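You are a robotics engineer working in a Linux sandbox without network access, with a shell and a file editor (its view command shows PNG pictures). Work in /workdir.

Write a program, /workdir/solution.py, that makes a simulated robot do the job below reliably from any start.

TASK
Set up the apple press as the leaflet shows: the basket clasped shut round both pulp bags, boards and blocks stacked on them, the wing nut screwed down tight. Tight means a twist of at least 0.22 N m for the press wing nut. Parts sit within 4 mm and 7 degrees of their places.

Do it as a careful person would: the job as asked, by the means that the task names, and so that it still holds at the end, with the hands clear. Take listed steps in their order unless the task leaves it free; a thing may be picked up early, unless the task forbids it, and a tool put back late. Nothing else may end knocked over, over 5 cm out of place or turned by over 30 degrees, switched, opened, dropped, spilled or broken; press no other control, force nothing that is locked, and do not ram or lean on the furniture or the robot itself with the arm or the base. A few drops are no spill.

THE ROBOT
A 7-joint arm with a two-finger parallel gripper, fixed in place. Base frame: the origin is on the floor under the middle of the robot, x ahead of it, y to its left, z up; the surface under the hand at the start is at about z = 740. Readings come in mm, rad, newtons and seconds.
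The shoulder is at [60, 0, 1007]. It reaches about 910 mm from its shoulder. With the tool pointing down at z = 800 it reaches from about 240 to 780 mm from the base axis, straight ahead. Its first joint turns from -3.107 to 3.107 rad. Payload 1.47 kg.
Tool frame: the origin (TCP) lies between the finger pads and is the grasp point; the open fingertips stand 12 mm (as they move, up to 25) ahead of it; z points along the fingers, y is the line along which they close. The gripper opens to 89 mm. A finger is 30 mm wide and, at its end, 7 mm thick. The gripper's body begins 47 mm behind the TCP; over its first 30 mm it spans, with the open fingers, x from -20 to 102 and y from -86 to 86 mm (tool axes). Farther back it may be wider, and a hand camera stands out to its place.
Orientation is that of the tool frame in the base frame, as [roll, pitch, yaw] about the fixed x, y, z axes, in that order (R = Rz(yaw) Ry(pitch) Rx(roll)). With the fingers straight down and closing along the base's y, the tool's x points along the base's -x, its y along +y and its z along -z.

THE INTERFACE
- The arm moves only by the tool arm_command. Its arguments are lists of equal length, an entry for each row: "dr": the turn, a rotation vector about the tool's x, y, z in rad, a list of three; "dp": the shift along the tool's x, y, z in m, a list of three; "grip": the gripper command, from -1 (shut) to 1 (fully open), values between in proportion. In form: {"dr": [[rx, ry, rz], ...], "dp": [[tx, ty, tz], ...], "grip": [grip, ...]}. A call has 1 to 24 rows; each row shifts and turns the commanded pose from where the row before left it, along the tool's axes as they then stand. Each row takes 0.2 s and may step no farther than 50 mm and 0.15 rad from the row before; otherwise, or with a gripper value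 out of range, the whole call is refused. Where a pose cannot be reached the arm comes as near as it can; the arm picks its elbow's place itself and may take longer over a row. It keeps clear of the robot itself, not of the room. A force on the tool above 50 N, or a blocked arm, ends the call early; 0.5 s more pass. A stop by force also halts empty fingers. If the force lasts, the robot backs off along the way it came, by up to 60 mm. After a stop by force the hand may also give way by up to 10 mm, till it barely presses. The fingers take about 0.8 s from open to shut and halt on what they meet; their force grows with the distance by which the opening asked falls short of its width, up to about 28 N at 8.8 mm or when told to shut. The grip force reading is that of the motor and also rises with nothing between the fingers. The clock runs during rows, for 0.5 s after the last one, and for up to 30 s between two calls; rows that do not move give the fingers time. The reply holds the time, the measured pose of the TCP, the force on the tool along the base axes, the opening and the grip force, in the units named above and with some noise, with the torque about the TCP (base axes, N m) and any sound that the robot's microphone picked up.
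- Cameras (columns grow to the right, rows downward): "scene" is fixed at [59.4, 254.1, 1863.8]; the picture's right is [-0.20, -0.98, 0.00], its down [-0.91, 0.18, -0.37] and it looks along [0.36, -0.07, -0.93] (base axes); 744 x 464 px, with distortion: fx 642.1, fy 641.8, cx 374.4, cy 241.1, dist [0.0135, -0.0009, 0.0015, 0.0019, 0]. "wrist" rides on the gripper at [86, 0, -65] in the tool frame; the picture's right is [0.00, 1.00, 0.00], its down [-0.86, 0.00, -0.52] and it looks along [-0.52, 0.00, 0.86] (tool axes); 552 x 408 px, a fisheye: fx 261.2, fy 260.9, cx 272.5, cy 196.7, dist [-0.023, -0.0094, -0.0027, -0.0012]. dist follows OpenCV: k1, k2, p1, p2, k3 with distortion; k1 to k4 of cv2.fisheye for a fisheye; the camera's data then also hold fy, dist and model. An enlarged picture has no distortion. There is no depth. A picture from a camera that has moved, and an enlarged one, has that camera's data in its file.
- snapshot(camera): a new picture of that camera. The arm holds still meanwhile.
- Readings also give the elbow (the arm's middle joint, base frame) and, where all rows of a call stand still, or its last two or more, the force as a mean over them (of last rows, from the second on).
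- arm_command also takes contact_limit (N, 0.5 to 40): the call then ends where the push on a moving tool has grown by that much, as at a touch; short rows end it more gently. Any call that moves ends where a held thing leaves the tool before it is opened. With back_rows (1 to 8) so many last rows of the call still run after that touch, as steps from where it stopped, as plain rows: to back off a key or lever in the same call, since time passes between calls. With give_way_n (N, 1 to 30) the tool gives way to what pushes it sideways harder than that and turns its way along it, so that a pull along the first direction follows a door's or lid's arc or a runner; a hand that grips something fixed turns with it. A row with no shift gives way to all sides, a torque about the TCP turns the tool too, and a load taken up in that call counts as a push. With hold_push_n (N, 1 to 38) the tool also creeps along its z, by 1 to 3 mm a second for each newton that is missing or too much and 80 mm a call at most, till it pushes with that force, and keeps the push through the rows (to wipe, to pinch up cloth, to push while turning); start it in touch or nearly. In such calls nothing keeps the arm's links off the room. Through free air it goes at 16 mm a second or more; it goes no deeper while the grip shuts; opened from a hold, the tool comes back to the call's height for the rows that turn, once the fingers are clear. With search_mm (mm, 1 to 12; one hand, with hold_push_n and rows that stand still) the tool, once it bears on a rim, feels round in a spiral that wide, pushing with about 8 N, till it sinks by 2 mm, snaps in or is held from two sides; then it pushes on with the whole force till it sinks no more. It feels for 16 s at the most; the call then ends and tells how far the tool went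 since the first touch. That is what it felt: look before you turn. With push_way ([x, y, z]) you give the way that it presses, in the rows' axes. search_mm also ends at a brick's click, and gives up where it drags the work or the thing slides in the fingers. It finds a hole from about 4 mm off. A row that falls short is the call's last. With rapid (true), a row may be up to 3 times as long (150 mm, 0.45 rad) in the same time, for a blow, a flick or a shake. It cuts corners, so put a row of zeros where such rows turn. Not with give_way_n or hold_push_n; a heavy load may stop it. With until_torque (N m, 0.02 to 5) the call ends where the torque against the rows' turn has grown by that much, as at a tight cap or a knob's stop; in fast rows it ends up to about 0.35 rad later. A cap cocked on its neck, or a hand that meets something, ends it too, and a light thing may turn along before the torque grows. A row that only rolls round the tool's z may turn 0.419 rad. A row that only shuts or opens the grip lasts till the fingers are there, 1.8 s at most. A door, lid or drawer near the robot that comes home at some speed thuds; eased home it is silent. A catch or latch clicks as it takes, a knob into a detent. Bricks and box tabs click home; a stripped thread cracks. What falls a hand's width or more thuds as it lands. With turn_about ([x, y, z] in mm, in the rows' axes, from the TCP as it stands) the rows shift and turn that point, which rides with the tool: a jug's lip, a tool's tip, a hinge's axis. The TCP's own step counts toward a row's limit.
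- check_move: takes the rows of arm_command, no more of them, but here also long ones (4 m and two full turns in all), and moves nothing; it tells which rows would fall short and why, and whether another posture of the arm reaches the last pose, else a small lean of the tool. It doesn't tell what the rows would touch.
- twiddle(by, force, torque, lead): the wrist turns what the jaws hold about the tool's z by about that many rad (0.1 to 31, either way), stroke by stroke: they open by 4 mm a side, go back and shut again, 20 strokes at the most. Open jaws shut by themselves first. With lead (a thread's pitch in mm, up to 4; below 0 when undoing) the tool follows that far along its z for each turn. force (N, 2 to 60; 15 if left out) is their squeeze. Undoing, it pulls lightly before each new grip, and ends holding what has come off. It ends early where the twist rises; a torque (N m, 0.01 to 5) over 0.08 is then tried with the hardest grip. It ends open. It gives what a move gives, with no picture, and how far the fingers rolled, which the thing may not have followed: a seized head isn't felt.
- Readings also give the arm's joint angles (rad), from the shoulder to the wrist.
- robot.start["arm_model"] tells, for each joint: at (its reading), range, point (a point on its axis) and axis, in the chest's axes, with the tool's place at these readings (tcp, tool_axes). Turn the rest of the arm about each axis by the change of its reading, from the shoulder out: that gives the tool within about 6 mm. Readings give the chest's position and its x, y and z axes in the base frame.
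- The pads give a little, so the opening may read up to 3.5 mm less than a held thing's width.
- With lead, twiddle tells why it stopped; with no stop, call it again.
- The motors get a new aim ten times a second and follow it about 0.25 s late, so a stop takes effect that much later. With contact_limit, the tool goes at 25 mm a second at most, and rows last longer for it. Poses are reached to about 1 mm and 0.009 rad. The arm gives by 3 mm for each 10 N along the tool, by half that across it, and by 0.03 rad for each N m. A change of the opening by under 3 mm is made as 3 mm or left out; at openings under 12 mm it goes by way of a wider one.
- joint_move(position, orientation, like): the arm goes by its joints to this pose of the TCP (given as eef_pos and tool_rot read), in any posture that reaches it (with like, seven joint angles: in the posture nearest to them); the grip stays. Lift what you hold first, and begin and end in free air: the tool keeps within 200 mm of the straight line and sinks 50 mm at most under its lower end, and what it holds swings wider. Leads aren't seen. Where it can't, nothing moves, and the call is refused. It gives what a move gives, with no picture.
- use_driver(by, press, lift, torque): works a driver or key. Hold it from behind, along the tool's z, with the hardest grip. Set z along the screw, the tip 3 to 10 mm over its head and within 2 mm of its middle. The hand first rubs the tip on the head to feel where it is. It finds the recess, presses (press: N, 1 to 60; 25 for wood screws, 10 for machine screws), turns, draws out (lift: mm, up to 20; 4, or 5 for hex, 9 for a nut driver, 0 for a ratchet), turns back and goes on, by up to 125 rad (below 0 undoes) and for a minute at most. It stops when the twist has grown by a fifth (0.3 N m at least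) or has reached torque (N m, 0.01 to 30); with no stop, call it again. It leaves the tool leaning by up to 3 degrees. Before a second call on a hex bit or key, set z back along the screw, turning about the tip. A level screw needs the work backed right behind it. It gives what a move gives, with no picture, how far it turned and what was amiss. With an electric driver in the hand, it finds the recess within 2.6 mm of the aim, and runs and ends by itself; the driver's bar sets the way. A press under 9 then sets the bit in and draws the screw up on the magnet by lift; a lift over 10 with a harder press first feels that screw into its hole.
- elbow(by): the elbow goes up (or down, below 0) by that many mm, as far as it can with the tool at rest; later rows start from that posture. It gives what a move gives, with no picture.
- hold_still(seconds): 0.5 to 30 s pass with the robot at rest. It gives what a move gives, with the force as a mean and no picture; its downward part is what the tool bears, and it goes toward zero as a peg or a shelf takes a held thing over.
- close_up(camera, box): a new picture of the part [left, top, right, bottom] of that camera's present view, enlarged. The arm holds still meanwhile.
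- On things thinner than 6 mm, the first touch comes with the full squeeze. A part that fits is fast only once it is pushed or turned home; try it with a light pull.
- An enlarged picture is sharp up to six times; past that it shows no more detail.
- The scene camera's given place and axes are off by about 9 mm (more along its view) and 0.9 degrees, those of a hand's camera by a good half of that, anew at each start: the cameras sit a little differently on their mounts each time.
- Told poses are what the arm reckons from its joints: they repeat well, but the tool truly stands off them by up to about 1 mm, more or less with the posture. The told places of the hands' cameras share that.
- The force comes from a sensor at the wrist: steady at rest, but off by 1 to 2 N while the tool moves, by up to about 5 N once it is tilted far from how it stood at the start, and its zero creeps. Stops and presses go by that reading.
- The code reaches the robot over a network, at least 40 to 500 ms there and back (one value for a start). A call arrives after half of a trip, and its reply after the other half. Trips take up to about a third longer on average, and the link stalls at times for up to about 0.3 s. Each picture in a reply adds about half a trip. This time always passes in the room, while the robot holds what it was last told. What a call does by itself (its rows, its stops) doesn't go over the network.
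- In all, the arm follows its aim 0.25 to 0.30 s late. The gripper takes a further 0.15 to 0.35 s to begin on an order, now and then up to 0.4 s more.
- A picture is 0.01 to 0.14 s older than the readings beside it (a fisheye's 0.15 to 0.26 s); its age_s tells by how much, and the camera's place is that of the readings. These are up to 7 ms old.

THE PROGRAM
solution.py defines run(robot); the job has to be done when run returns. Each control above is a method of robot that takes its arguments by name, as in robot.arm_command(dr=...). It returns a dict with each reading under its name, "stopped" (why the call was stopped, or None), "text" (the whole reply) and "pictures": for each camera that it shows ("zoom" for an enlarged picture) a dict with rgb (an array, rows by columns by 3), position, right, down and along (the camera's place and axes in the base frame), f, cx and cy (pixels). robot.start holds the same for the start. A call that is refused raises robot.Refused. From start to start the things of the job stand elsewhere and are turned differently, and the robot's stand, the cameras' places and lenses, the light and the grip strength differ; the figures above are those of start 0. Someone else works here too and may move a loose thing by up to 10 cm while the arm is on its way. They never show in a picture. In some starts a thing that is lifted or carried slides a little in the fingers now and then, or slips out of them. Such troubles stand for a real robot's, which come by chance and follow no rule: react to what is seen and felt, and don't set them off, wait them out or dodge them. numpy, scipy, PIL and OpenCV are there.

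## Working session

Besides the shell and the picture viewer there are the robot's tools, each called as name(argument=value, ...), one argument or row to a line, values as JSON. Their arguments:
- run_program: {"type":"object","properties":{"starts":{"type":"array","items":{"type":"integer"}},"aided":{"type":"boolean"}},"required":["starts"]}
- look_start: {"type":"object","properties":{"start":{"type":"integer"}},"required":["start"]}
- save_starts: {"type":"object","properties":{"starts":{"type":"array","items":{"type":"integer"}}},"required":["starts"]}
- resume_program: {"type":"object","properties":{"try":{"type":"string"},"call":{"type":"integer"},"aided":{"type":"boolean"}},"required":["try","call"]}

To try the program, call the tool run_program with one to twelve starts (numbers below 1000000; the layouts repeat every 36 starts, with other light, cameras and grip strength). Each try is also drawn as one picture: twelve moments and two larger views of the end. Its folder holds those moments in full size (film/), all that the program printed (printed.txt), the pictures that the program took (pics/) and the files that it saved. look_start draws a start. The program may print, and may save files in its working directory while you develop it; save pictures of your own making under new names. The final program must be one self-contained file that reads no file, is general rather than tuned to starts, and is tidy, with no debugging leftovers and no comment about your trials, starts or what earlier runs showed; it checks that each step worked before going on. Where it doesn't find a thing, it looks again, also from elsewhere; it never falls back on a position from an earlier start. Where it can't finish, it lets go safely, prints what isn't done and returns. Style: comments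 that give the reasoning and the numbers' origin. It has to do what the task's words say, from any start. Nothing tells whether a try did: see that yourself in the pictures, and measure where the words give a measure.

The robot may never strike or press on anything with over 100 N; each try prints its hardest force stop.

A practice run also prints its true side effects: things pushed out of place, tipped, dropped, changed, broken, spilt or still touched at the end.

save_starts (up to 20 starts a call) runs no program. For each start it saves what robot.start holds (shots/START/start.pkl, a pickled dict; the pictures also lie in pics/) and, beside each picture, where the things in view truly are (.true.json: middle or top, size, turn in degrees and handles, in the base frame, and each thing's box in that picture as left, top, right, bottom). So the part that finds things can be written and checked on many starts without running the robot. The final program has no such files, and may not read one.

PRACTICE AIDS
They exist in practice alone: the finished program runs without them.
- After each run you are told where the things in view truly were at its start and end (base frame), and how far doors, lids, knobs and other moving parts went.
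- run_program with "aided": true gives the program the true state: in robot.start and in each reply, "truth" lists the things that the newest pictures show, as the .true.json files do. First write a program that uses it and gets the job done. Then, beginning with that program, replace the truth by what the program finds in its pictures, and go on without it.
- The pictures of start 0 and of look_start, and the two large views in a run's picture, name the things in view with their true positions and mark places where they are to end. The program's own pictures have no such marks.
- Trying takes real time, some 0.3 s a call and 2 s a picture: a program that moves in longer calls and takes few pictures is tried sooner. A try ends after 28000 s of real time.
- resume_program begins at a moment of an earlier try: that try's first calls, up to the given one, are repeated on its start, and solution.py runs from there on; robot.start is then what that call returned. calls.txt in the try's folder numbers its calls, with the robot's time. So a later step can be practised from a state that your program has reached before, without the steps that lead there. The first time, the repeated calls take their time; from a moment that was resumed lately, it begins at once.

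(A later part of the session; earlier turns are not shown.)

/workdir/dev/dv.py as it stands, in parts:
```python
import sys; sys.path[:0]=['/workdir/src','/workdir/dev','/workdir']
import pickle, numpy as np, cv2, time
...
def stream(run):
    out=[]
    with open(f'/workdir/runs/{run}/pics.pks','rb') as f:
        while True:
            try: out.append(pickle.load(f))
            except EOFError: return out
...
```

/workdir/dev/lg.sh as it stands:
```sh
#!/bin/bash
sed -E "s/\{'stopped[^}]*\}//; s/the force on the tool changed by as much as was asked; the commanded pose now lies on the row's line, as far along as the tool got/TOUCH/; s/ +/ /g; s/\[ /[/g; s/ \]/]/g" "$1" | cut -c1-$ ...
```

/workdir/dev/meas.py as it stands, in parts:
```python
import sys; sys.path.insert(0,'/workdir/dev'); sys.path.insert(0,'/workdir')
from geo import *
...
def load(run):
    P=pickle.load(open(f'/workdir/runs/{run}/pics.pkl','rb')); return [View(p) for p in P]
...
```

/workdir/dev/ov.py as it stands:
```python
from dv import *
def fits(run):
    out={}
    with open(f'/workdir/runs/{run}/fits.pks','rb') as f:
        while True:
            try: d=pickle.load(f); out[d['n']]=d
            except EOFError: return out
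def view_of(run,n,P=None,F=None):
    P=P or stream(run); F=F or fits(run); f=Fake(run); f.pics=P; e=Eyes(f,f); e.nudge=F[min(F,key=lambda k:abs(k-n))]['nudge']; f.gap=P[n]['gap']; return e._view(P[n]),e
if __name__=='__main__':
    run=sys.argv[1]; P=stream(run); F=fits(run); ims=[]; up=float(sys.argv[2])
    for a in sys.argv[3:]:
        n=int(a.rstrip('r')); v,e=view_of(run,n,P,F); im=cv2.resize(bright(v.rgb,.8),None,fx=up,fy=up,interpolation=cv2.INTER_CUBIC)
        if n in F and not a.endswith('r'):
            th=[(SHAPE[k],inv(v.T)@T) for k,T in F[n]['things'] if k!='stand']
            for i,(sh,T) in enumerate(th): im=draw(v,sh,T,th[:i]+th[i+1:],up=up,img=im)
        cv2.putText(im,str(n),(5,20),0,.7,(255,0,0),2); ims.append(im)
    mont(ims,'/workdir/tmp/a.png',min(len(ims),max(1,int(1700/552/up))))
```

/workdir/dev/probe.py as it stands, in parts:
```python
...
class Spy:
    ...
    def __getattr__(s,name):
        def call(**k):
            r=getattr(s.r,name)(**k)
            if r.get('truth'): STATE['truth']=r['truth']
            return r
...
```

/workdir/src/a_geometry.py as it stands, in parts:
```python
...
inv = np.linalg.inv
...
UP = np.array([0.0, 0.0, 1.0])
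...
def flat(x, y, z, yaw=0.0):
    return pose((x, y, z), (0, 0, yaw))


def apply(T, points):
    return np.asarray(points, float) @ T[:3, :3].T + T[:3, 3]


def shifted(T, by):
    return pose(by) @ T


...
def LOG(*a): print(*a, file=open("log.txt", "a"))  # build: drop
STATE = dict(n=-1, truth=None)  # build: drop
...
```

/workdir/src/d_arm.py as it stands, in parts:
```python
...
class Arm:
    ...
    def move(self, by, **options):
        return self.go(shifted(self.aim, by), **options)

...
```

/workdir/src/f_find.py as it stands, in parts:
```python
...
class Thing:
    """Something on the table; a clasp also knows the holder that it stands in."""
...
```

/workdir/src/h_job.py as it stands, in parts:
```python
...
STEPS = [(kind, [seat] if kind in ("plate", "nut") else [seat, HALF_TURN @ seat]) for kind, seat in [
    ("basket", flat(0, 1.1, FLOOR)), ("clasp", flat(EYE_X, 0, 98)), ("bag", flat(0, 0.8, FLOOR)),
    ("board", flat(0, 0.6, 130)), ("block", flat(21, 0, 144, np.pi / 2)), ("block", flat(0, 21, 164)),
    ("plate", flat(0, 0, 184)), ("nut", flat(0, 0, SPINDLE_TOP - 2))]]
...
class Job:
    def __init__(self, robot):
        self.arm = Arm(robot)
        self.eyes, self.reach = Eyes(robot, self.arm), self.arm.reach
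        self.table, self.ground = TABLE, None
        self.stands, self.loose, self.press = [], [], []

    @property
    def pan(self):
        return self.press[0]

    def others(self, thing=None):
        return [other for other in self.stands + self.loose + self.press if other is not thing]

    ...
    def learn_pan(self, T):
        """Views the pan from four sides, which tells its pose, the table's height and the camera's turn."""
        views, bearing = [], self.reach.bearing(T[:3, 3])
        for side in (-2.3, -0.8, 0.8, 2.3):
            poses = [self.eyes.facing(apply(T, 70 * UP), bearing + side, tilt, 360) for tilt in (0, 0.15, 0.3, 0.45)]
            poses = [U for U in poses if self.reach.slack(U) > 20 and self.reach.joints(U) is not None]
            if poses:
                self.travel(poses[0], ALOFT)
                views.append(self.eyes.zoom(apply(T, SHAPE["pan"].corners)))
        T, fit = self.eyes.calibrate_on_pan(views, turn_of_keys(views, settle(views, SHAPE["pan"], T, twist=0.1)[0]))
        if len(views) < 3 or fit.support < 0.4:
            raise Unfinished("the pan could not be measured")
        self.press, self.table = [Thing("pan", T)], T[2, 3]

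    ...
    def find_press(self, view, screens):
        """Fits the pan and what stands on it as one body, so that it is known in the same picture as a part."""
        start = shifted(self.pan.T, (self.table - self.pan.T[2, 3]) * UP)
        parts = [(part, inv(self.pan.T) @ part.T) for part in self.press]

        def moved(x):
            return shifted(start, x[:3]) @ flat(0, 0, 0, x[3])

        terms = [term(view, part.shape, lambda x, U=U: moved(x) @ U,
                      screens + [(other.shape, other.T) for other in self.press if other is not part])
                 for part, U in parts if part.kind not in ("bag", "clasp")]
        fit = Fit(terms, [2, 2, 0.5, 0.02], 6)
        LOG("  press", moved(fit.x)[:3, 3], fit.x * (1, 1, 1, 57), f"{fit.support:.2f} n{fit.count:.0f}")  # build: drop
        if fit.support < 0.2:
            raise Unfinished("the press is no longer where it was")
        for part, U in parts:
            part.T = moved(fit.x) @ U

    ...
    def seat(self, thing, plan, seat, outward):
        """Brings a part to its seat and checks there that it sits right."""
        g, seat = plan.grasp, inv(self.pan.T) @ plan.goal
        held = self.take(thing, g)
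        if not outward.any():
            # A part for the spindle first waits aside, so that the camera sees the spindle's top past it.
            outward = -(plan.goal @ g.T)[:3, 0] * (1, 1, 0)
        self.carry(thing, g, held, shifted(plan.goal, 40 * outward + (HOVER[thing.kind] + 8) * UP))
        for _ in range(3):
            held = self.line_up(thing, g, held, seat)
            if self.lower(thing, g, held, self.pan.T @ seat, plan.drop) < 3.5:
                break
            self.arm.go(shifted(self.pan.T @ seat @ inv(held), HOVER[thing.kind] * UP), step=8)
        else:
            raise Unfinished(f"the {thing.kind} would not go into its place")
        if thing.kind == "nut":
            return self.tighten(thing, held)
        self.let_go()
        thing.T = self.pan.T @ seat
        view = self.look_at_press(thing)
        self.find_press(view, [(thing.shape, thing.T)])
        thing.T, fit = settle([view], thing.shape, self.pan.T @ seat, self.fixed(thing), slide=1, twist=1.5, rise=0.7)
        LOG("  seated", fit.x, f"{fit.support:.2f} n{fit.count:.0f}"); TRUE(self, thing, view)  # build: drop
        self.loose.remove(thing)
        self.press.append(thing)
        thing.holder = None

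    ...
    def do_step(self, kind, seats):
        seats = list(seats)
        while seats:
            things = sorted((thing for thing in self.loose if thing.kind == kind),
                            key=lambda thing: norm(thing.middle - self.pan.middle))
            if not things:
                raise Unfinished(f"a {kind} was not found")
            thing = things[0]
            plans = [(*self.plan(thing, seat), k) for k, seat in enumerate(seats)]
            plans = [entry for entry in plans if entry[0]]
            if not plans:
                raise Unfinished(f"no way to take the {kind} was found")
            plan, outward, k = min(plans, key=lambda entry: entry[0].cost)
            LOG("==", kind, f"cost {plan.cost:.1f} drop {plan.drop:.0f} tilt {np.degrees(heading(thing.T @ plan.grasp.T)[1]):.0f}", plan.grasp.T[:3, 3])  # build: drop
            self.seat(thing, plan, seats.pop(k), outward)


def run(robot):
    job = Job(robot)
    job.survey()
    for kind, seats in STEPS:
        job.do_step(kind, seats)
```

run_program(
  starts=[2],
  aided=true,
)

```text
start 2: the program ran to its end; ended at 233 s after 97 calls; force stops 0; side effects: press half1 is still touched; picture: runs/016_start2/film.png
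truly, at the start (base frame, mm): press pan middle [551.0, 0.0, 847.0], turned -90.0 degrees; basket half middle [485.0, 190.0, 787.0], turned -89.0 degrees; steel clasp middle [585.0, -373.0, 769.0], turned -111.0 degrees; apple pulp bag middle [600.0, 387.0, 784.0], turned -112.0 degrees; half-moon board middle [384.0, 167.0, 747.0], turned 45.0 degrees; basket half middle [606.0, 198.0, 787.0], turned -57.0 degrees; steel clasp middle [567.0, -419.0, 769.0], turned -111.0 degrees; apple pulp bag middle [497.0, 415.0, 784.0], turned 79.0 degrees; half-moon board middle [366.0, 316.0, 747.0], turned -140.0 degrees; press block middle [387.0, 45.0, 750.0], turned 0.0 degrees; press block middle [459.0, -344.0, 750.0], turned -69.0 degrees; press block middle [364.0, -85.0, 750.0], turned 98.0 degrees; press block middle [575.0, -147.0, 750.0], turned -171.0 degrees; thrust plate middle [459.0, -227.0, 748.0], turned -131.0 degrees; press wing nut middle [389.0, -393.0, 752.0], turned -98.0 degrees; leaflet middle [801.0, 267.0, 873.0], turned -89.0 degrees
truly, at the end (base frame, mm): press pan middle [551.0, 0.0, 847.0], turned -90.0 degrees; basket half middle [528.0, 0.0, 829.0], turned 89.0 degrees; steel clasp middle [585.0, -373.0, 769.0], turned -111.0 degrees; apple pulp bag middle [600.0, 387.0, 784.0], turned -112.0 degrees; half-moon board middle [384.0, 167.0, 747.0], turned 45.0 degrees; basket half middle [591.0, -1.0, 853.0], turned -92.0 degrees; steel clasp middle [567.0, -419.0, 769.0], turned -111.0 degrees; apple pulp bag middle [497.0, 415.0, 784.0], turned 79.0 degrees; half-moon board middle [366.0, 316.0, 747.0], turned -140.0 degrees; press block middle [387.0, 45.0, 750.0], turned 0.0 degrees; press block middle [459.0, -344.0, 750.0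], turned -69.0 degrees; press block middle [364.0, -85.0, 750.0], turned 98.0 degrees; press block middle [575.0, -147.0, 750.0], turned -171.0 degrees; thrust plate middle [459.0, -227.0, 748.0], turned -131.0 degrees; press wing nut middle [389.0, -393.0, 752.0], turned -98.0 degrees; leaflet middle [771.0, -260.0, 873.0], turned 90.0 degrees
FAILED Unfinished('the basket would not go into its place')
```

```bash
cd /workdir; bash dev/lg.sh runs/016_start2/log.txt 150 | sed -n '/== basket/,$p' | sed -E 's/ q3,7 \[[^]]*\]//' | head -90
```

```text
== basket cost 0.1 drop 0 tilt 15 [-6.5 58. 98.1]
 126.3 [494. 73.5 1052.2] F [-0.1 0.2 -0.1] T [-7. 1. 0.] gap 25.8 
 132.5 [505.3 163.4 884.] F [-0.2 0.1 0.] T [-2. -3. -1.] gap 25.8 
 136.3 [511.6 221.8 923.3] F [0.6 -0.1 -0.6] T [0. 11. -4.] gap 25.8 
sight basket [483. 190.2 786.] [-2.4 -0.7 0.] [83.4 64.5] 1.28
 #17 err basket [-2. 0.2 -1.] y0.1 lean 0.0/0
 138.8 [509.5 197.7 866.2] F [0.9 -0.2 -1.1] T [-4. 10. -3.] gap 25.8 
sight basket [483.1 190.5 786.] [0. 0.3 0.] [77.2 61.6] 1.2
 #18 err basket [-2. 0.5 -1.] y0.1 lean 0.0/0
 140.5 [509.5 197.7 866.3] F [0.8 -0.5 -0.9] T [3. 11. -3.] gap 25.8 
 142.9 [509.9 198.1 836.] F [0.7 0.1 -0.8] T [-4. 10. -3.] gap 25.8 
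 144.9 [510. 198.1 836.2] F [0.9 -0. -0.9] T [-6. 4. -4.] gap 9.9 
 146.6 [509.8 198.1 866.2] F [0.9 -0.1 -2.3] T [-1. 10. -5.] gap 9.9 
 152.7 [468.7 31.2 906.1] F [-1.2 0.9 -1.2] T [-14. -13. -8.] gap 9.9 
 154.8 [459.5 -6.5 909.5] F [-1.2 0.5 -1.] T [-7. -11. -5.] gap 9.9 
 held [0. -0.7 -0.9 -0.4 0.5 2.2] +- [0.2 0.2 0.3 0.2 0.2 0.1] 0.54 n247
 press [559.3 -1.5 739.7] [0. -0.8 0.7 0.3] 0.49 n411
 #19 err basket [1.2 -1.4 -0.1] y0.5 lean 0.3/0 pan [-0.7 -1.5 -0.3] y0.1 lean 0.0/0
 157.4 [500.6 -7.2 900.7] F [-1.1 0.5 -0.9] T [-10. -12. -5.] gap 9.9 
 held [-0.1 -0.1 -0.2 -0.2 -0.5 0.1] +- [0.2 0.2 0.3 0.2 0.2 0.1] 0.56 n252
 press [559.9 -1.4 739.1] [0.6 0.1 0.1 -0.4] 0.49 n431
 #20 err basket [0. -1.4 -0.3] y-0.0 lean 0.9/1 pan [-0.1 -1.4 -0.9] y-0.3 lean 0.0/0
 159.2 [501.8 -6.9 900.3] F [-1.1 0.4 -0.9] T [-7. -16. -6.] gap 9.9 
 held [-0.1 -0. 0. -0. 0. 0.] +- [0.2 0.2 0.3 0.2 0.2 0.1] 0.56 n252
 press [559.9 -1.4 739.4] [-0. -0. 0.4 -0.4] 0.48 n427
 #21 err basket [0.1 -1.9 0.3] y-0.5 lean 0.2/0 pan [-0.1 -1.4 -0.6] y-0.7 lean 0.0/0
 161.0 [501.8 -6.9 900.4] F [-1.1 0.4 -0.8] T [-8. -14. -6.] gap 9.9 
 164.6 [502.1 -6.3 878.3] F [-1.2 0.6 0.4] T [-14. -11. -5.] gap 9.9 stopped in row 15: the force on the tool changed by as much as wa
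 lowered 0.7 drop 0.0
 166.2 [502.1 -6.3 878.3] F [-0.9 0.6 0.5] T [-8. -15. -5.] gap 15.6 
 167.9 [501.2 -6.8 908.] F [-1. 0.4 0.3] T [-7. -14. -6.] gap 15.6 
 press [560. -1.3 739.8] [0.1 0.1 0.8 -0.5] 0.64 n720
 seated [0.7 -0.3 0.2 0.6] 0.56 n450
 #22 err basket [0.7 -0.9 -0.] y-0.6 lean 0.0/0 pan [0. -1.3 -0.2] y-1.2 lean 0.0/0
== basket cost 0.1 drop 0 tilt 15 [-6.5 58. 98.1]
 171.7 [501.2 -6.8 908.] F [-1.1 0.5 0.5] T [-10. -16. -6.] gap 25.5 
 177.8 [613.3 238.2 923.8] F [0.4 -0.3 -1.] T [1. 4. -2.] gap 25.5 
 178.9 [613.2 238.1 923.4] F [0.3 -0.2 -1.1] T [-2. 4. -3.] gap 25.5 
sight basket [603.8 197.9 786.] [-2.7 -1.4 0.] [83.3 60.9] 1.26
 #23 err basket [-2.2 -0.2 -1.] y-0.6 lean 0.0/0
 181.4 [623.2 217.5 866.7] F [0.7 -0.1 -1.2] T [-3. 8. -4.] gap 25.5 
sight basket [603.9 198.1 786.] [0. 0.2 0.] [80.8 55.4] 1.2
 #24 err basket [-2.2 0.1 -1.] y-0.6 lean 0.0/0
 183.0 [623.1 217.4 866.6] F [0.5 0. -0.9] T [-3. 5. -3.] gap 25.5 
 185.5 [623. 217.4 836.7] F [0.6 -0.1 -0.9] T [-2. 7. -3.] gap 25.5 
 187.2 [623. 217.4 836.8] F [0.5 -0.2 -0.8] T [4. 8. -4.] gap 9.9 
 188.8 [623.4 217. 866.8] F [0.4 -0.1 -2.5] T [0. 1. -3.] gap 9.9 
 193.2 [657.5 2. 911.2] F [0.8 -0.1 -2.4] T [-4. 11. -6.] gap 9.9 
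 held [0.5 0.3 -0.7 -0.7 0.8 1.5] +- [0.2 0.2 0.3 0.2 0.2 0.1] 0.59 n247
 press [558.9 0.9 738.8] [-1.1 2.2 -0.1 -0.1] 0.51 n1033
 #25 err basket [-1.6 1.2 -0.6] y0.0 lean 1.0/1 pan [-1.1 0.9 -1.2] y-1.3 lean 0.0/0
 196.1 [617.5 5. 901.2] F [0.8 -0.1 -2.6] T [1. 14. -6.] gap 9.9 
 held [0. -0.1 -0.1 -0.2 -0.1 0.] +- [0.1 0.1 0.2 0.2 0.1 0.1] 0.65 n407
 press [559.1 0.1 739.1] [0.3 -0.8 0.2 -0.5] 0.58 n1299
 #26 err basket [-1.5 0.7 -0.6] y0.2 lean 0.6/1 pan [-0.9 0.1 -0.9] y-1.8 lean 0.0/0
 198.1 [617.4 4. 901.8] F [0.7 -0.1 -2.5] T [-4. 9. -5.] gap 9.9 
 held [-0. -0. -0.1 -0. -0.1 -0.] +- [0.1 0.1 0.2 0.2 0.1 0.1] 0.65 n411
 press [558.9 0.3 739.1] [-0.3 0.1 0.1 0.] 0.58 n1241
 #27 err basket [-2.1 0.9 -1.1] y0.2 lean 0.6/1 pan [-1.1 0.3 -0.9] y-1.7 lean 0.0/0
 200.1 [617.4 4.1 901.4] F [0.7 -0.1 -2.6] T [-2. 8. -5.] gap 9.9 
 held [-0.1 0. 0.2 0.1 0. 0.] +- [0.1 0.1 0.3 0.2 0.2 0.1] 0.61 n267
 press [559.1 0.2 738.8] [0.2 -0.1 -0.1 -0.2] 0.56 n880
 #28 err basket [-1.5 0.8 -1.] y0.2 lean 0.3/0 pan [-0.9 0.2 -1.2] y-1.9 lean 0.0/0
 202.2 [617.5 4. 901.7] F [0.7 -0.1 -2.5] T [-2. 8. -4.] gap 9.9 
 205.4 [617.7 4.1 883.1] F [0.7 -0.7 -1.7] T [-6. 15. -4.] gap 9.9 stopped in row 13: the force on the tool changed by as much as was 
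 lowered 5.1 drop 0.0
 206.8 [617.2 4. 901.7] F [0.9 -0.6 -2.6] T [5. 10. -5.] gap 9.9 
 held [0.5 0. -0.1 -0.3 2.2 -0.3] +- [0.1 0.1 0.2 0.2 0.1 0.1] 0.65 n420
 press [558.9 0.2 739.2] [-0.1 0. 0.2 -0.] 0.59 n1276
 #29 err basket [-1.6 0.6 -0.3] y-0.5 lean 2.1/2 pan [-1.1 0.2 -0.8] y-1.9 lean 0.0/0
 209.1 [617.1 3.5 902.2] F [0.8 0.6 -2.3] T [-7. 6. -5.] gap 9.9 
 held [0. -0.1 0. 0.1 0.1 0.] +- [0.1 0.1 0.2 0.2 0.1 0.1] 0.64 n430
 press [558.7 0.4 739.4] [-0.2 0.2 0.4 0.1] 0.61 n1314
 #30 err basket [-2.4 0.9 -0.1] y0.4 lean 0.4/0 pan [-1.3 0.4 -0.6] y-1.9 lean 0.0/0
 211.3 [617.1 3.6 902.1] F [0.7 0.2 -2.5] T [-4. 3. -5.] gap 9.9 
 held [-0. 0.1 -0.1 -0.1 -0.1 -0.] +- [0.1 0.1 0.2 0.2 0.1 0.1] 0.65 n430
 press [558.8 0.4 739.5] [0. -0. 0.6 -0.] 0.61 n1318
 #31 err basket [-2.5 1. 0.] y0.4 lean 0.3/0 pan [-1.2 0.4 -0.5] y-1.9 lean 0.0/0
 213.5 [617.1 3.6 902.2] F [0.6 0.2 -2.5] T [-1. 7. -6.] gap 9.9 
 held [-0. -0. 0.1 0. 0. 0.] +- [0.1 0.1 0.2 0.2 0.1 0.1] 0.64 n425
 press [558.7 0.4 739.5] [-0. -0. 0.5 -0.] 0.61 n1312
 #32 err basket [-2.5 1. -0.1] y0.4 lean 0.3/0 pan [-1.3 0.4 -0.5] y-1.9 lean 0.0/0
 215.6 [617.1 3.6 902.2] F [0.6 0.2 -2.5] T [-7. 7. -5.] gap 9.9 
 218.6 [617.2 4.2 885.9] F [0.6 0.2 -1.8] T [-4. 9. -4.] gap 9.9 stopped in row 12: the force on the tool changed by as much as was as
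 lowered 7.2 drop 0.0
 220.0 [617. 3.6 902.7] F [0.6 -0.1 -2.2] T [-2. 6. -4.] gap 9.9 
 held [0.1 0.1 0. -0.1 0.3 -0.1] +- [0.1 0.1 0.2 0.2 0.1 0.1] 0.66 n437
 press [559. -0. 739.8] [0.3 -0.4 0.8 -0.] 0.61 n1328
 #33 err basket [-1.6 1. -0.1] y0.3 lean 0.1/0 pan [-1. -0. -0.2] y-1.9 lean 0.0/0
 222.2 [616.9 3.7 903.4] F [0.6 0.1 -2.4] T [-2. 6. -3.] gap 9.9 
```

```bash
cd /workdir; head -5 runs/016_start2/calls.txt | cut -c1-150; tail -2 runs/016_start2/calls.txt | cut -c1-150; python - <<'E'
s=open('src/h_job.py').read()
s=s.replace("start = shifted(self.pan.T, (self.table - self.pan.T[2, 3]) * UP)","start = self.home")
s=s.replace("[2, 2, 0.5, 0.02], 6)","[1.5, 1.5, 0.5, 0.002], 5)")
s=s.replace('self.press, self.table = [Thing("pan", T)], T[2, 3]','self.press, self.home, self.table = [Thing("pan", T)], T, T[2, 3]')
s=s.replace("self.table, self.ground = TABLE, None","self.table, self.home, self.ground = TABLE, None, None")
s=s.replace('''        if thing.kind == "nut":
            return self.tighten''','''        HOOK("lowered", self, thing, held)  # build: drop
        if thing.kind == "nut":
            return self.tighten''')
s=s.replace('''        seats = list(seats)
        while seats:
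''','''        while seats:
            HOOK("step", self)  # build: drop
''')
s=s.replace('''    for kind, seats in STEPS:
        job.do_step(kind, seats)''','''    job.work()''')
s=s.replace('''

def run(robot):''','''
    def work(self):
        for kind, seats in self.steps:
            self.do_step(kind, seats)


def run(robot):''')
s=s.replace("        self.stands, self.loose, self.press = [], [], []\n","        self.stands, self.loose, self.press = [], [], []\n        self.steps = [(kind, list(seats)) for kind, seats in STEPS]\n")
s=s.replace('flat(0, 1.1, FLOOR)','flat(0, 0.6, FLOOR)')
open('src/h_job.py','w').write(s)
s=open('src/a_geometry.py').read()
s+='def HOOK(name, *a): import probe; getattr(probe, "on_" + name, lambda *a: 0)(*a)  # build: drop\n'
open('src/a_geometry.py','w').write(s)
s=open('dev/probe.py').read()
s=s.replace("            r=getattr(s.r,name)(**k)\n","            STATE['calls']=STATE.get('calls',0)+(name!='check_move'); r=getattr(s.r,name)(**k)\n")
s+='''
def on_step(job):
    r=job.arm.robot; job.arm.robot=job.eyes.robot=None; g=job.ground; lay=g.layers; vs=g.views; g.layers={}; g.views=[]
    pickle.dump(job,open(f"ck{STATE['calls']}.pkl",'wb')); job.arm.robot=job.eyes.robot=r; g.layers=lay; g.views=vs; LOG('checkpoint',STATE['calls'])
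def restore(robot,run,call):
    job=pickle.load(open(f'/workdir/runs/{run}/ck{call}.pkl','rb')); job.arm.robot=job.eyes.robot=robot; STATE['calls']=call
    for t in job.others(): t.shape=SHAPE[t.kind]
    return job
'''
open('dev/probe.py','w').write(s)
E
cat > solution.py <<'E'
import sys,traceback,os; sys.path[:0]=['/workdir/src','/workdir/dev']
import h_job, probe
from h_job import *
def feel(job,thing,held):
    if thing.kind!='basket': return
    a=job.arm; a.move(2.5*UP,step=1); home=a.aim
    for d in ((0,1,0),(0,-1,0),(1,0,0),(-1,0,0)):
        w=thing.T[:3,:3]@d; a.go(shifted(home,7*w),step=.5,contact_limit=1.5); LOG('feel',d,apply(inv(job.pan.T),(a.T@held)[:3,3])); a.go(home,step=2)
    a.move(-2.5*UP,step=1)
probe.on_lowered=feel
def run(robot):
    try:
        r=open('/workdir/dev/resume.txt').read().split()
        if r: probe.restore(probe.Spy(robot),r[0],int(r[1])).work()
        else: h_job.run(probe.Spy(robot))
    except Exception as e: h_job.LOG(traceback.format_exc()); print('FAILED',repr(e))
E
: > dev/resume.txt
```

```text
1 2.2 s arm_command
2 2.3 s close_up
3 4.4 s arm_command
4 4.5 s close_up
5 6.5 s arm_command
96 231.8 s arm_command
97 233.1 s arm_command
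```

run_program(
  starts=[2],
  aided=true,
)

```text
start 2: the program ran to its end; ended at 158 s after 47 calls; force stops 0; side effects: press half0 is still touched; picture: runs/017_start2/film.png
truly, at the start (base frame, mm): press pan middle [551.0, 0.0, 847.0], turned -90.0 degrees; basket half middle [485.0, 190.0, 787.0], turned -89.0 degrees; steel clasp middle [585.0, -373.0, 769.0], turned -111.0 degrees; apple pulp bag middle [600.0, 387.0, 784.0], turned -112.0 degrees; half-moon board middle [384.0, 167.0, 747.0], turned 45.0 degrees; basket half middle [606.0, 198.0, 787.0], turned -57.0 degrees; steel clasp middle [567.0, -419.0, 769.0], turned -111.0 degrees; apple pulp bag middle [497.0, 415.0, 784.0], turned 79.0 degrees; half-moon board middle [366.0, 316.0, 747.0], turned -140.0 degrees; press block middle [387.0, 45.0, 750.0], turned 0.0 degrees; press block middle [459.0, -344.0, 750.0], turned -69.0 degrees; press block middle [364.0, -85.0, 750.0], turned 98.0 degrees; press block middle [575.0, -147.0, 750.0], turned -171.0 degrees; thrust plate middle [459.0, -227.0, 748.0], turned -131.0 degrees; press wing nut middle [389.0, -393.0, 752.0], turned -98.0 degrees; leaflet middle [801.0, 267.0, 873.0], turned -89.0 degrees
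truly, at the end (base frame, mm): press pan middle [525.0, -84.0, 847.0], turned -95.0 degrees; basket half middle [488.0, -3.0, 861.0], turned 89.0 degrees; steel clasp middle [585.0, -373.0, 769.0], turned -111.0 degrees; apple pulp bag middle [600.0, 387.0, 784.0], turned -112.0 degrees; half-moon board middle [384.0, 167.0, 747.0], turned 45.0 degrees; basket half middle [606.0, 198.0, 787.0], turned -57.0 degrees; steel clasp middle [567.0, -419.0, 769.0], turned -111.0 degrees; apple pulp bag middle [497.0, 415.0, 784.0], turned 79.0 degrees; half-moon board middle [366.0, 316.0, 747.0], turned -140.0 degrees; press block middle [387.0, 45.0, 750.0], turned 0.0 degrees; press block middle [459.0, -344.0, 750.0], turned -69.0 degrees; press block middle [364.0, -85.0, 750.0], turned 98.0 degrees; thrust plate middle [459.0, -227.0, 748.0], turned -131.0 degrees; press wing nut middle [389.0, -393.0, 752.0], turned -98.0 degrees; leaflet middle [771.0, -260.0, 873.0], turned 90.0 degrees; clasp holder middle [577.0, -395.0, 752.0], turned -111.0 degrees
FAILED Unfinished('the press is no longer where it was')
```

```bash
cd /workdir; bash dev/lg.sh runs/017_start2/log.txt 150 | sed -E 's/ q3,7 \[[^]]*\]//' | sed -n '/checkpoint/,/Traceback/p' ; cd dev; python - <<'E'
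from ov import *
P=stream('017_start2')
for i,p in enumerate(P): print(i,[t['centre'] for t in p['truth'] if t['name']=='press pan'],end=' ')
E
python ov.py 017_start2 1 18 19r
```

```text
checkpoint 34
== basket cost 0.1 drop 0 tilt 15 [-6.5 58. 98.1]
 128.2 [493.1 74.2 1052.3] F [-0.3 0.3 0.1] T [-5. -3. 0.] gap 25.8 
 134.6 [504.4 163.2 884.5] F [-0.4 0.1 -0.1] T [-3. -5. -1.] gap 25.8 
 138.4 [512.1 221.7 923.] F [0.6 -0.4 -0.6] T [-2. 15. -5.] gap 25.8 
sight basket [483.1 190.2 786.] [-2.1 -0.5 0.] [83.5 65.7] 1.29
 #17 err basket [-2. 0.2 -1.] y0.2 lean 0.0/0
 141.3 [509.6 197.9 865.7] F [0.9 -0.2 -1.2] T [0. 11. -4.] gap 25.8 
sight basket [483. 190.8 786.] [-0.1 0.6 0.] [77.2 61.9] 1.21
 #18 err basket [-2.1 0.8 -1.] y0.1 lean 0.0/0
 142.9 [509.7 197.9 865.9] F [0.8 -0.1 -1.2] T [-3. 11. -3.] gap 25.8 
 145.5 [509.3 198.2 836.8] F [0.8 -0.2 -1.1] T [-2. 11. -3.] gap 25.8 
 147.3 [509.4 198.2 837.] F [0.7 -0.1 -0.8] T [-1. 12. -5.] gap 9.9 
 149.0 [510.1 198.2 866.8] F [1. -0.1 -2.5] T [-1. 11. -5.] gap 9.9 
 155.5 [470.9 28.6 907.6] F [-1.1 0.5 -0.7] T [-9. -12. -5.] gap 9.9 
 157.6 [461.2 -9.5 910.2] F [-1.3 0.5 -0.8] T [-11. -13. -5.] gap 9.9 
 held [-0.2 0. -0.6 -0.9 -0.2 2.] +- [0.2 0.2 0.3 0.2 0.2 0.1] 0.58 n230
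 press [559.3 -3.8 738.7] [-0. -3. -0.3 -0.] 0.08 n405
Traceback (most recent call last):
0 [[551.0, 0.0, 847.0]] 1 [[551.0, 0.0, 847.0]] 2 [[551.0, 0.0, 847.0]] 3 [[551.0, 0.0, 847.0]] 4 [[551.0, 0.0, 847.0]] 5 [[551.0, 0.0, 847.0]] 6 [[551.0, 0.0, 847.0]] 7 [[551.0, 0.0, 847.0]] 8 [[551.0, 0.0, 847.0]] 9 [[551.0, 0.0, 847.0]] 10 [[551.0, 0.0, 847.0]] 11 [[551.0, 0.0, 847.0]] 12 [[551.0, 0.0, 847.0]] 13 [[551.0, 0.0, 847.0]] 14 [[551.0, 0.0, 847.0]] 15 [[551.0, 0.0, 847.0]] 16 [[551.0, 0.0, 847.0]] 17 [[525.0, -84.0, 847.0]] 18 [[525.0, -84.0, 847.0]] 19 [[525.0, -84.0, 847.0]] 
```

View /workdir/tmp/a.png

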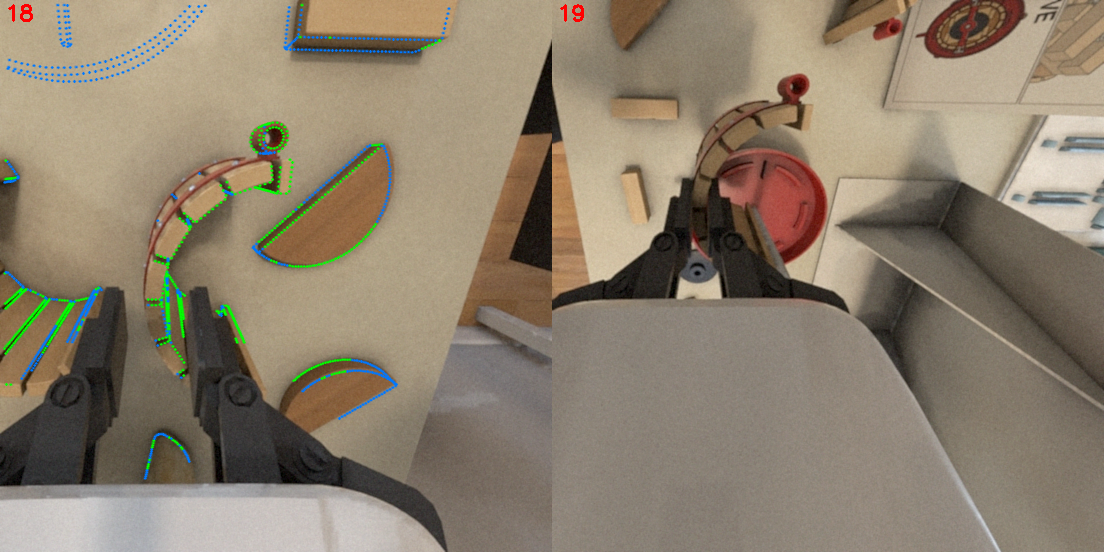

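run_program(
  starts=[2],
  aided=true,
)

```text
start 2: the program ran to its end; ended at 848 s after 360 calls; force stops 0; side effects: press plate is still touched; picture: runs/018_start2/film.png
truly, at the start (base frame, mm): press pan middle [551.0, 0.0, 847.0], turned -90.0 degrees; basket half middle [485.0, 190.0, 787.0], turned -89.0 degrees; steel clasp middle [585.0, -373.0, 769.0], turned -111.0 degrees; apple pulp bag middle [600.0, 387.0, 784.0], turned -112.0 degrees; half-moon board middle [384.0, 167.0, 747.0], turned 45.0 degrees; basket half middle [606.0, 198.0, 787.0], turned -57.0 degrees; steel clasp middle [567.0, -419.0, 769.0], turned -111.0 degrees; apple pulp bag middle [497.0, 415.0, 784.0], turned 79.0 degrees; half-moon board middle [366.0, 316.0, 747.0], turned -140.0 degrees; press block middle [387.0, 45.0, 750.0], turned 0.0 degrees; press block middle [459.0, -344.0, 750.0], turned -69.0 degrees; press block middle [364.0, -85.0, 750.0], turned 98.0 degrees; press block middle [575.0, -147.0, 750.0], turned -171.0 degrees; thrust plate middle [459.0, -227.0, 748.0], turned -131.0 degrees; press wing nut middle [389.0, -393.0, 752.0], turned -98.0 degrees; leaflet middle [801.0, 267.0, 873.0], turned -89.0 degrees
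truly, at the end (base frame, mm): press pan middle [551.0, 0.0, 847.0], turned -90.0 degrees; basket half middle [528.0, -1.0, 829.0], turned 90.0 degrees; steel clasp middle [560.0, 70.0, 863.0], turned -91.0 degrees; apple pulp bag middle [588.0, -3.0, 826.0], turned -88.0 degrees; half-moon board middle [530.0, -2.0, 879.0], turned 93.0 degrees; basket half middle [592.0, -2.0, 829.0], turned -90.0 degrees; steel clasp middle [560.0, -73.0, 863.0], turned 94.0 degrees; apple pulp bag middle [532.0, -3.0, 826.0], turned 88.0 degrees; half-moon board middle [591.0, -1.0, 877.0], turned -90.0 degrees; press block middle [560.0, -21.0, 898.0], turned 1.0 degrees; press block middle [581.0, -1.0, 916.0], turned 89.0 degrees; press block middle [539.0, 0.0, 917.0], turned 91.0 degrees; press block middle [559.0, 20.0, 895.0], turned -179.0 degrees; thrust plate middle [559.0, 0.0, 973.0], turned -44.0 degrees; press wing nut middle [389.0, -393.0, 752.0], turned -98.0 degrees; leaflet middle [771.0, -260.0, 873.0], turned 90.0 degrees
FAILED Unfinished('the plate would not go into its place')
```

```bash
cd /workdir; cat > dev/sm.sh <<'E'
#!/bin/bash
# summary of a run's log: no arm lines
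bash /workdir/dev/lg.sh /workdir/runs/$1/log.txt 400 | sed -n '/checkpoint/,$p' | grep -v "^ [0-9]" | sed -E 's/ \+- \[[^]]*\]//' | cut -c1-${2:-150}
E
bash dev/sm.sh 018_start2 | awk '/^==|feel|lowered|seated|checkpoint/{print; if(/seated/){getline; print}; next} /#[0-9]+ err/{last=$0} ' | cut -c1-120; bash dev/sm.sh 018_start2 | grep -B1 lowered | grep err
```

```text
checkpoint 34
== basket cost 0.1 drop 0 tilt 15 [-6.5 58. 98.1]
 lowered 0.7 drop 0.0
feel (0, 1, 0) [0.2 2.4 45.9]
feel (0, -1, 0) [0.4 0.1 44.6]
feel (1, 0, 0) [3. 0.5 45.6]
feel (-1, 0, 0) [-1.2 0.6 45.5]
 seated [-0.4 -0.8 0.2 0.1] 0.57 n450
 #22 err basket [0.8 -1. -0.3] y0.0 lean 0.0/0 pan [-0.1 -1.2 -0.4] y-0.1 lean 0.0/0
checkpoint 66
== basket cost 0.1 drop 0 tilt 15 [-6.5 58. 98.1]
 lowered 0.0 drop 0.0
feel (0, 1, 0) [0.2 -3.1 44.7]
feel (0, -1, 0) [0. -1. 44.7]
feel (1, 0, 0) [-2.9 -1.5 46.]
feel (-1, 0, 0) [1.8 -0.9 43.9]
 seated [-0.8 0.2 0.1 0.2] 0.63 n474
 #29 err basket [-2.2 0.3 -0.5] y-0.2 lean 0.0/0 pan [-1. 0.3 -0.5] y-0.4 lean 0.0/0
checkpoint 99
== clasp cost 0.0 drop 0 tilt 8 [-3.5 0. 64.8]
 lowered -2.1 drop 0.0
 seated [-1.1 -1.3 -0.3 -0.4] 0.45 n140
 #35 err clasp [-0.9 0.1 -0.6] y0.5 lean 0.0/0 pan [-1. -0.6 -0.4] y-0.1 lean 0.0/0
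checkpoint 121
== clasp cost 0.0 drop 0 tilt 8 [-3.5 0. 64.8]
 lowered -4.5 drop 0.0
 seated [0.1 0.5 -0.1 0.7] 0.46 n163
 #42 err clasp [-0.6 -0.1 0.3] y0.6 lean 0.0/0 pan [0.3 -0.6 0.4] y-0.1 lean 0.0/0
checkpoint 145
== bag cost 2.5 drop 23 tilt 8 [28.3 29.4 97.4]
 lowered -0.5 drop 23.203125
 seated [-2. -1.8 1. 0.2] 0.39 n185
 #49 err bag [0.3 -0.8 0.7] y-2.1 lean 0.0/0 pan [-0.5 -0.9 -0.3] y-0.2 lean 0.0/0
checkpoint 170
== bag cost 2.5 drop 24 tilt 8 [-28.3 29.4 97.4]
 lowered 0.5 drop 23.71875
 seated [2.8 -2.4 1. -1.2] 0.43 n176
 #56 err bag [-0.2 -0.7 1.3] y1.5 lean 0.0/0 pan [-0.2 -1.5 0.3] y-0.3 lean 0.0/0
checkpoint 195
== board cost 1.0 drop 3 tilt -8 [28.3 30. 29.3]
 lowered 1.8 drop 3.375
 seated [0.3 -0.9 0.8 3.2] 0.49 n201
 #62 err board [-0.1 -0.3 -0.7] y-0.2 lean 0.0/5 pan [-0.2 -1.7 0.5] y-0.5 lean 0.0/0
checkpoint 215
== board cost 1.0 drop 3 tilt -8 [-28.3 30. 29.3]
 lowered -1.7 drop 3.375
 seated [0.2 -1.5 -0.8 0.6] 0.56 n191
 #67 err board [-0.5 -2.3 -0.4] y0.0 lean 0.0/0 pan [-0.7 -1.5 0.4] y-0.6 lean 0.0/0
checkpoint 234
== block cost 1.9 drop 0 tilt 15 [-36.5 0. 32.2]
 lowered 1.0 drop 0.0
 seated [-1.4 -0.5 0.7 0.6] 0.83 n239
 #74 err block [-1.3 -1.1 -1.2] y0.3 lean 0.0/4 pan [-1. -1.6 0.] y-0.3 lean 0.0/0
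checkpoint 256
== block cost 1.4 drop 1 tilt -0 [-26. 0. 36.]
 lowered 3.2 drop 0.75
 seated [-0.5 -0.6 1.2 0.3] 0.61 n226
 #81 err block [-0.7 -0.7 -2.8] y0.0 lean 0.0/6 pan [-1.2 -1.1 -0.] y-0.3 lean 0.0/0
checkpoint 278
== block cost 1.1 drop 0 tilt 0 [-26. 0. 33.]
 lowered 3.2 drop 0.0
 seated [-0.7 1.1 0.7 0.4] 0.54 n259
 #88 err block [-0.3 1.3 -1.9] y0.1 lean 0.0/4 pan [-0.6 -0.9 0.4] y-0.3 lean 0.0/0
checkpoint 300
== block cost 1.4 drop 1 tilt -0 [-26. -0. 36.]
 lowered 0.7 drop 0.75
 seated [0. -1.5 0.7 -0.1] 0.50 n228
 #95 err block [0.4 -1.2 -1.8] y0.2 lean 0.0/4 pan [-0.6 -1.4 0.5] y-0.7 lean 0.0/0
checkpoint 324
== plate cost 0.0 drop 0 tilt 0 [0. 0. 31.4]
 lowered 3.6 drop 0.0
 lowered 3.9 drop 0.0
 lowered 3.5 drop 0.0
 #21 err basket [0.7 -1.8 0.5] y-0.1 lean 0.3/0 pan [-0. -1.3 -0.7] y-0.1 lean 0.0/0
 #28 err basket [-1.9 0.7 -0.] y-0.4 lean 0.7/1 pan [-1.2 0.6 -0.5] y-0.4 lean 0.0/0
 #34 err clasp [-1. 1.8 -1.4] y-0.1 lean 0.2/3 pan [-1. -0.3 0.5] y-0.3 lean 0.0/0
 #41 err clasp [-0.8 -3.8 -4.4] y-0.0 lean 0.1/3 pan [-0.1 -1.8 0.1] y-0.1 lean 0.0/0
 #48 err bag [0.5 -4.6 -2.] y-5.1 lean 0.8/3 pan [-0.5 -0.6 -1.] y-0.2 lean 0.0/0
 #55 err bag [0.8 -0.4 0.3] y-0.3 lean 0.2/1 pan [-0.3 -1.5 0.7] y-0.3 lean 0.0/0
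 #61 err board [0. -0.9 -0.1] y-3.3 lean 0.5/0 pan [-0.2 -1.6 0.1] y-0.4 lean 0.0/0
 #66 err board [0.1 -2.1 -0.6] y0.0 lean 0.6/0 pan [-0.7 -1.9 0.4] y-0.4 lean 0.0/0
 #73 err block [-1.6 -0.8 -1.3] y-0.2 lean 0.3/1 pan [-1.4 -1.6 0.1] y-0.3 lean 0.0/0
 #80 err block [-1.8 -1.1 -0.9] y-0.3 lean 0.6/1 pan [-1.4 -1.2 -0.1] y-0.2 lean 0.0/0
 #87 err block [-0.4 -2. -0.8] y-0.3 lean 0.3/1 pan [-0.4 -1.5 0.2] y-0.4 lean 0.0/0
 #94 err block [0.2 -2.4 -0.5] y0.2 lean 0.3/1 pan [-0.7 -1.5 0.1] y-0.6 lean 0.0/0
 #99 err plate [0.3 -2.1 -0.1] y-46.2 lean 0.2/0 pan [-0.5 -1. -0.1] y-0.3 lean 0.0/0
 #103 err plate [-0.3 -2.3 -0.5] y-46.5 lean 0.4/1 pan [-0.4 -1.1 -0.1] y-0.4 lean 0.0/0
 #107 err plate [-0.5 -2.2 -0.] y-46.5 lean 0.1/0 pan [-0.7 -1. 0.] y-0.4 lean 0.0/0
```

View /workdir/runs/018_start2/film.png

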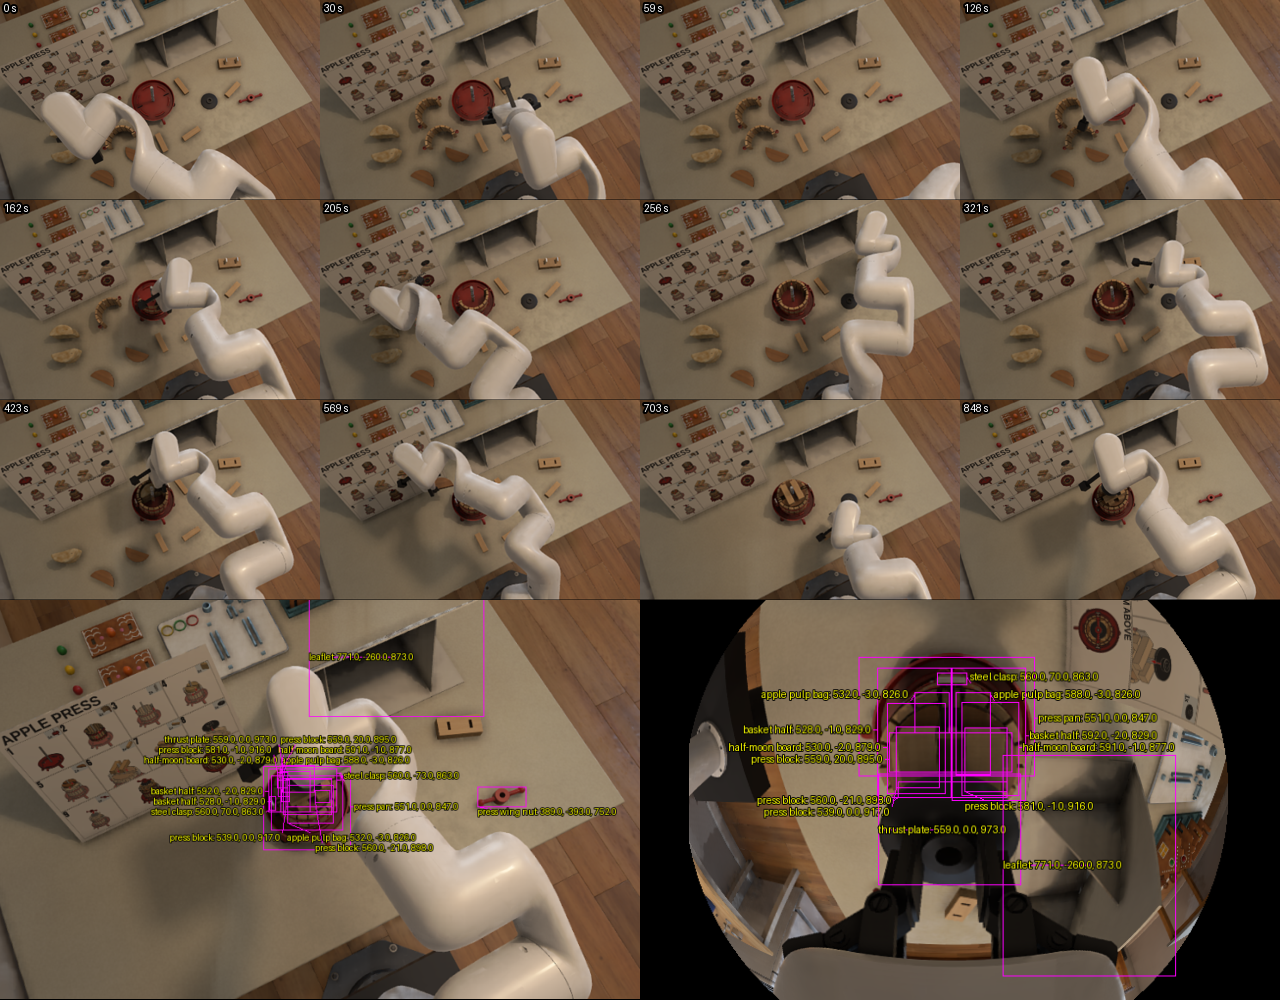

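```bash
cd /workdir/dev; export OMP_NUM_THREADS=1 OPENBLAS_NUM_THREADS=1; bash sm.sh 018_start2 | sed -n '/checkpoint 121/,/checkpoint 145/p'; python ov.py 018_start2 1 41 48 61 41r 48r 62
```

```text
checkpoint 121
== clasp cost 0.0 drop 0 tilt 8 [-3.5 0. 64.8]
sight holder [575.5 -394.9 751.] [-0.5 -0.5 0.] [93.9 71.3] 1.44
 #36 err holder [-0.5 0.1 -1.] y-0.5 lean 0.0/0
sight holder [575.8 -394.3 751.] [0.3 0.6 0.] [89.8 70.3] 1.39
 #37 err holder [-0.2 0.7 -1.] y-0.5 lean 0.0/0
 held [-0.6 0.1 2. 0.1 -4.5 -0.1] 0.50 n189
 press [560.1 -1.6 739.1] [0.8 -0.9 0.1 -0.1] 0.42 n1840
 #38 err clasp [1. -3.8 -3.6] y-0.4 lean 4.8/3 pan [0.1 -1.6 -0.9] y-0.2 lean 0.0/0
 held [-0.2 -0.6 0.2 0.4 -0.7 0.] 0.49 n192
 press [559.7 -2.2 740.7] [0.4 -1.5 1.6 -0.] 0.40 n1793
 #39 err clasp [-0.2 -4.6 -3.5] y-0.1 lean 1.1/2 pan [-0.3 -2.2 0.7] y-0.1 lean 0.0/0
 held [-0.3 -0.1 0.3 0.1 0. -0.] 0.49 n192
 press [559.7 -1.8 739.8] [0.4 -1.1 0.8 -0.1] 0.40 n1795
 #40 err clasp [-0.2 -4.9 -4.1] y-0.0 lean 0.4/3 pan [-0.3 -1.8 -0.2] y-0.1 lean 0.0/0
 held [-0.1 -0.1 0.1 -0.1 0.3 -0.] 0.48 n193
 press [559.9 -1.8 740.1] [0.6 -1.1 1.1 0.] 0.40 n1730
 #41 err clasp [-0.8 -3.8 -4.4] y-0.0 lean 0.1/3 pan [-0.1 -1.8 0.1] y-0.1 lean 0.0/0
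 lowered -4.5 drop 0.0
 press [560.3 -0.6 740.4] [1. 0.1 1.3 0.] 0.38 n1697
 seated [0.1 0.5 -0.1 0.7] 0.46 n163
 #42 err clasp [-0.6 -0.1 0.3] y0.6 lean 0.0/0 pan [0.3 -0.6 0.4] y-0.1 lean 0.0/0
checkpoint 145
```

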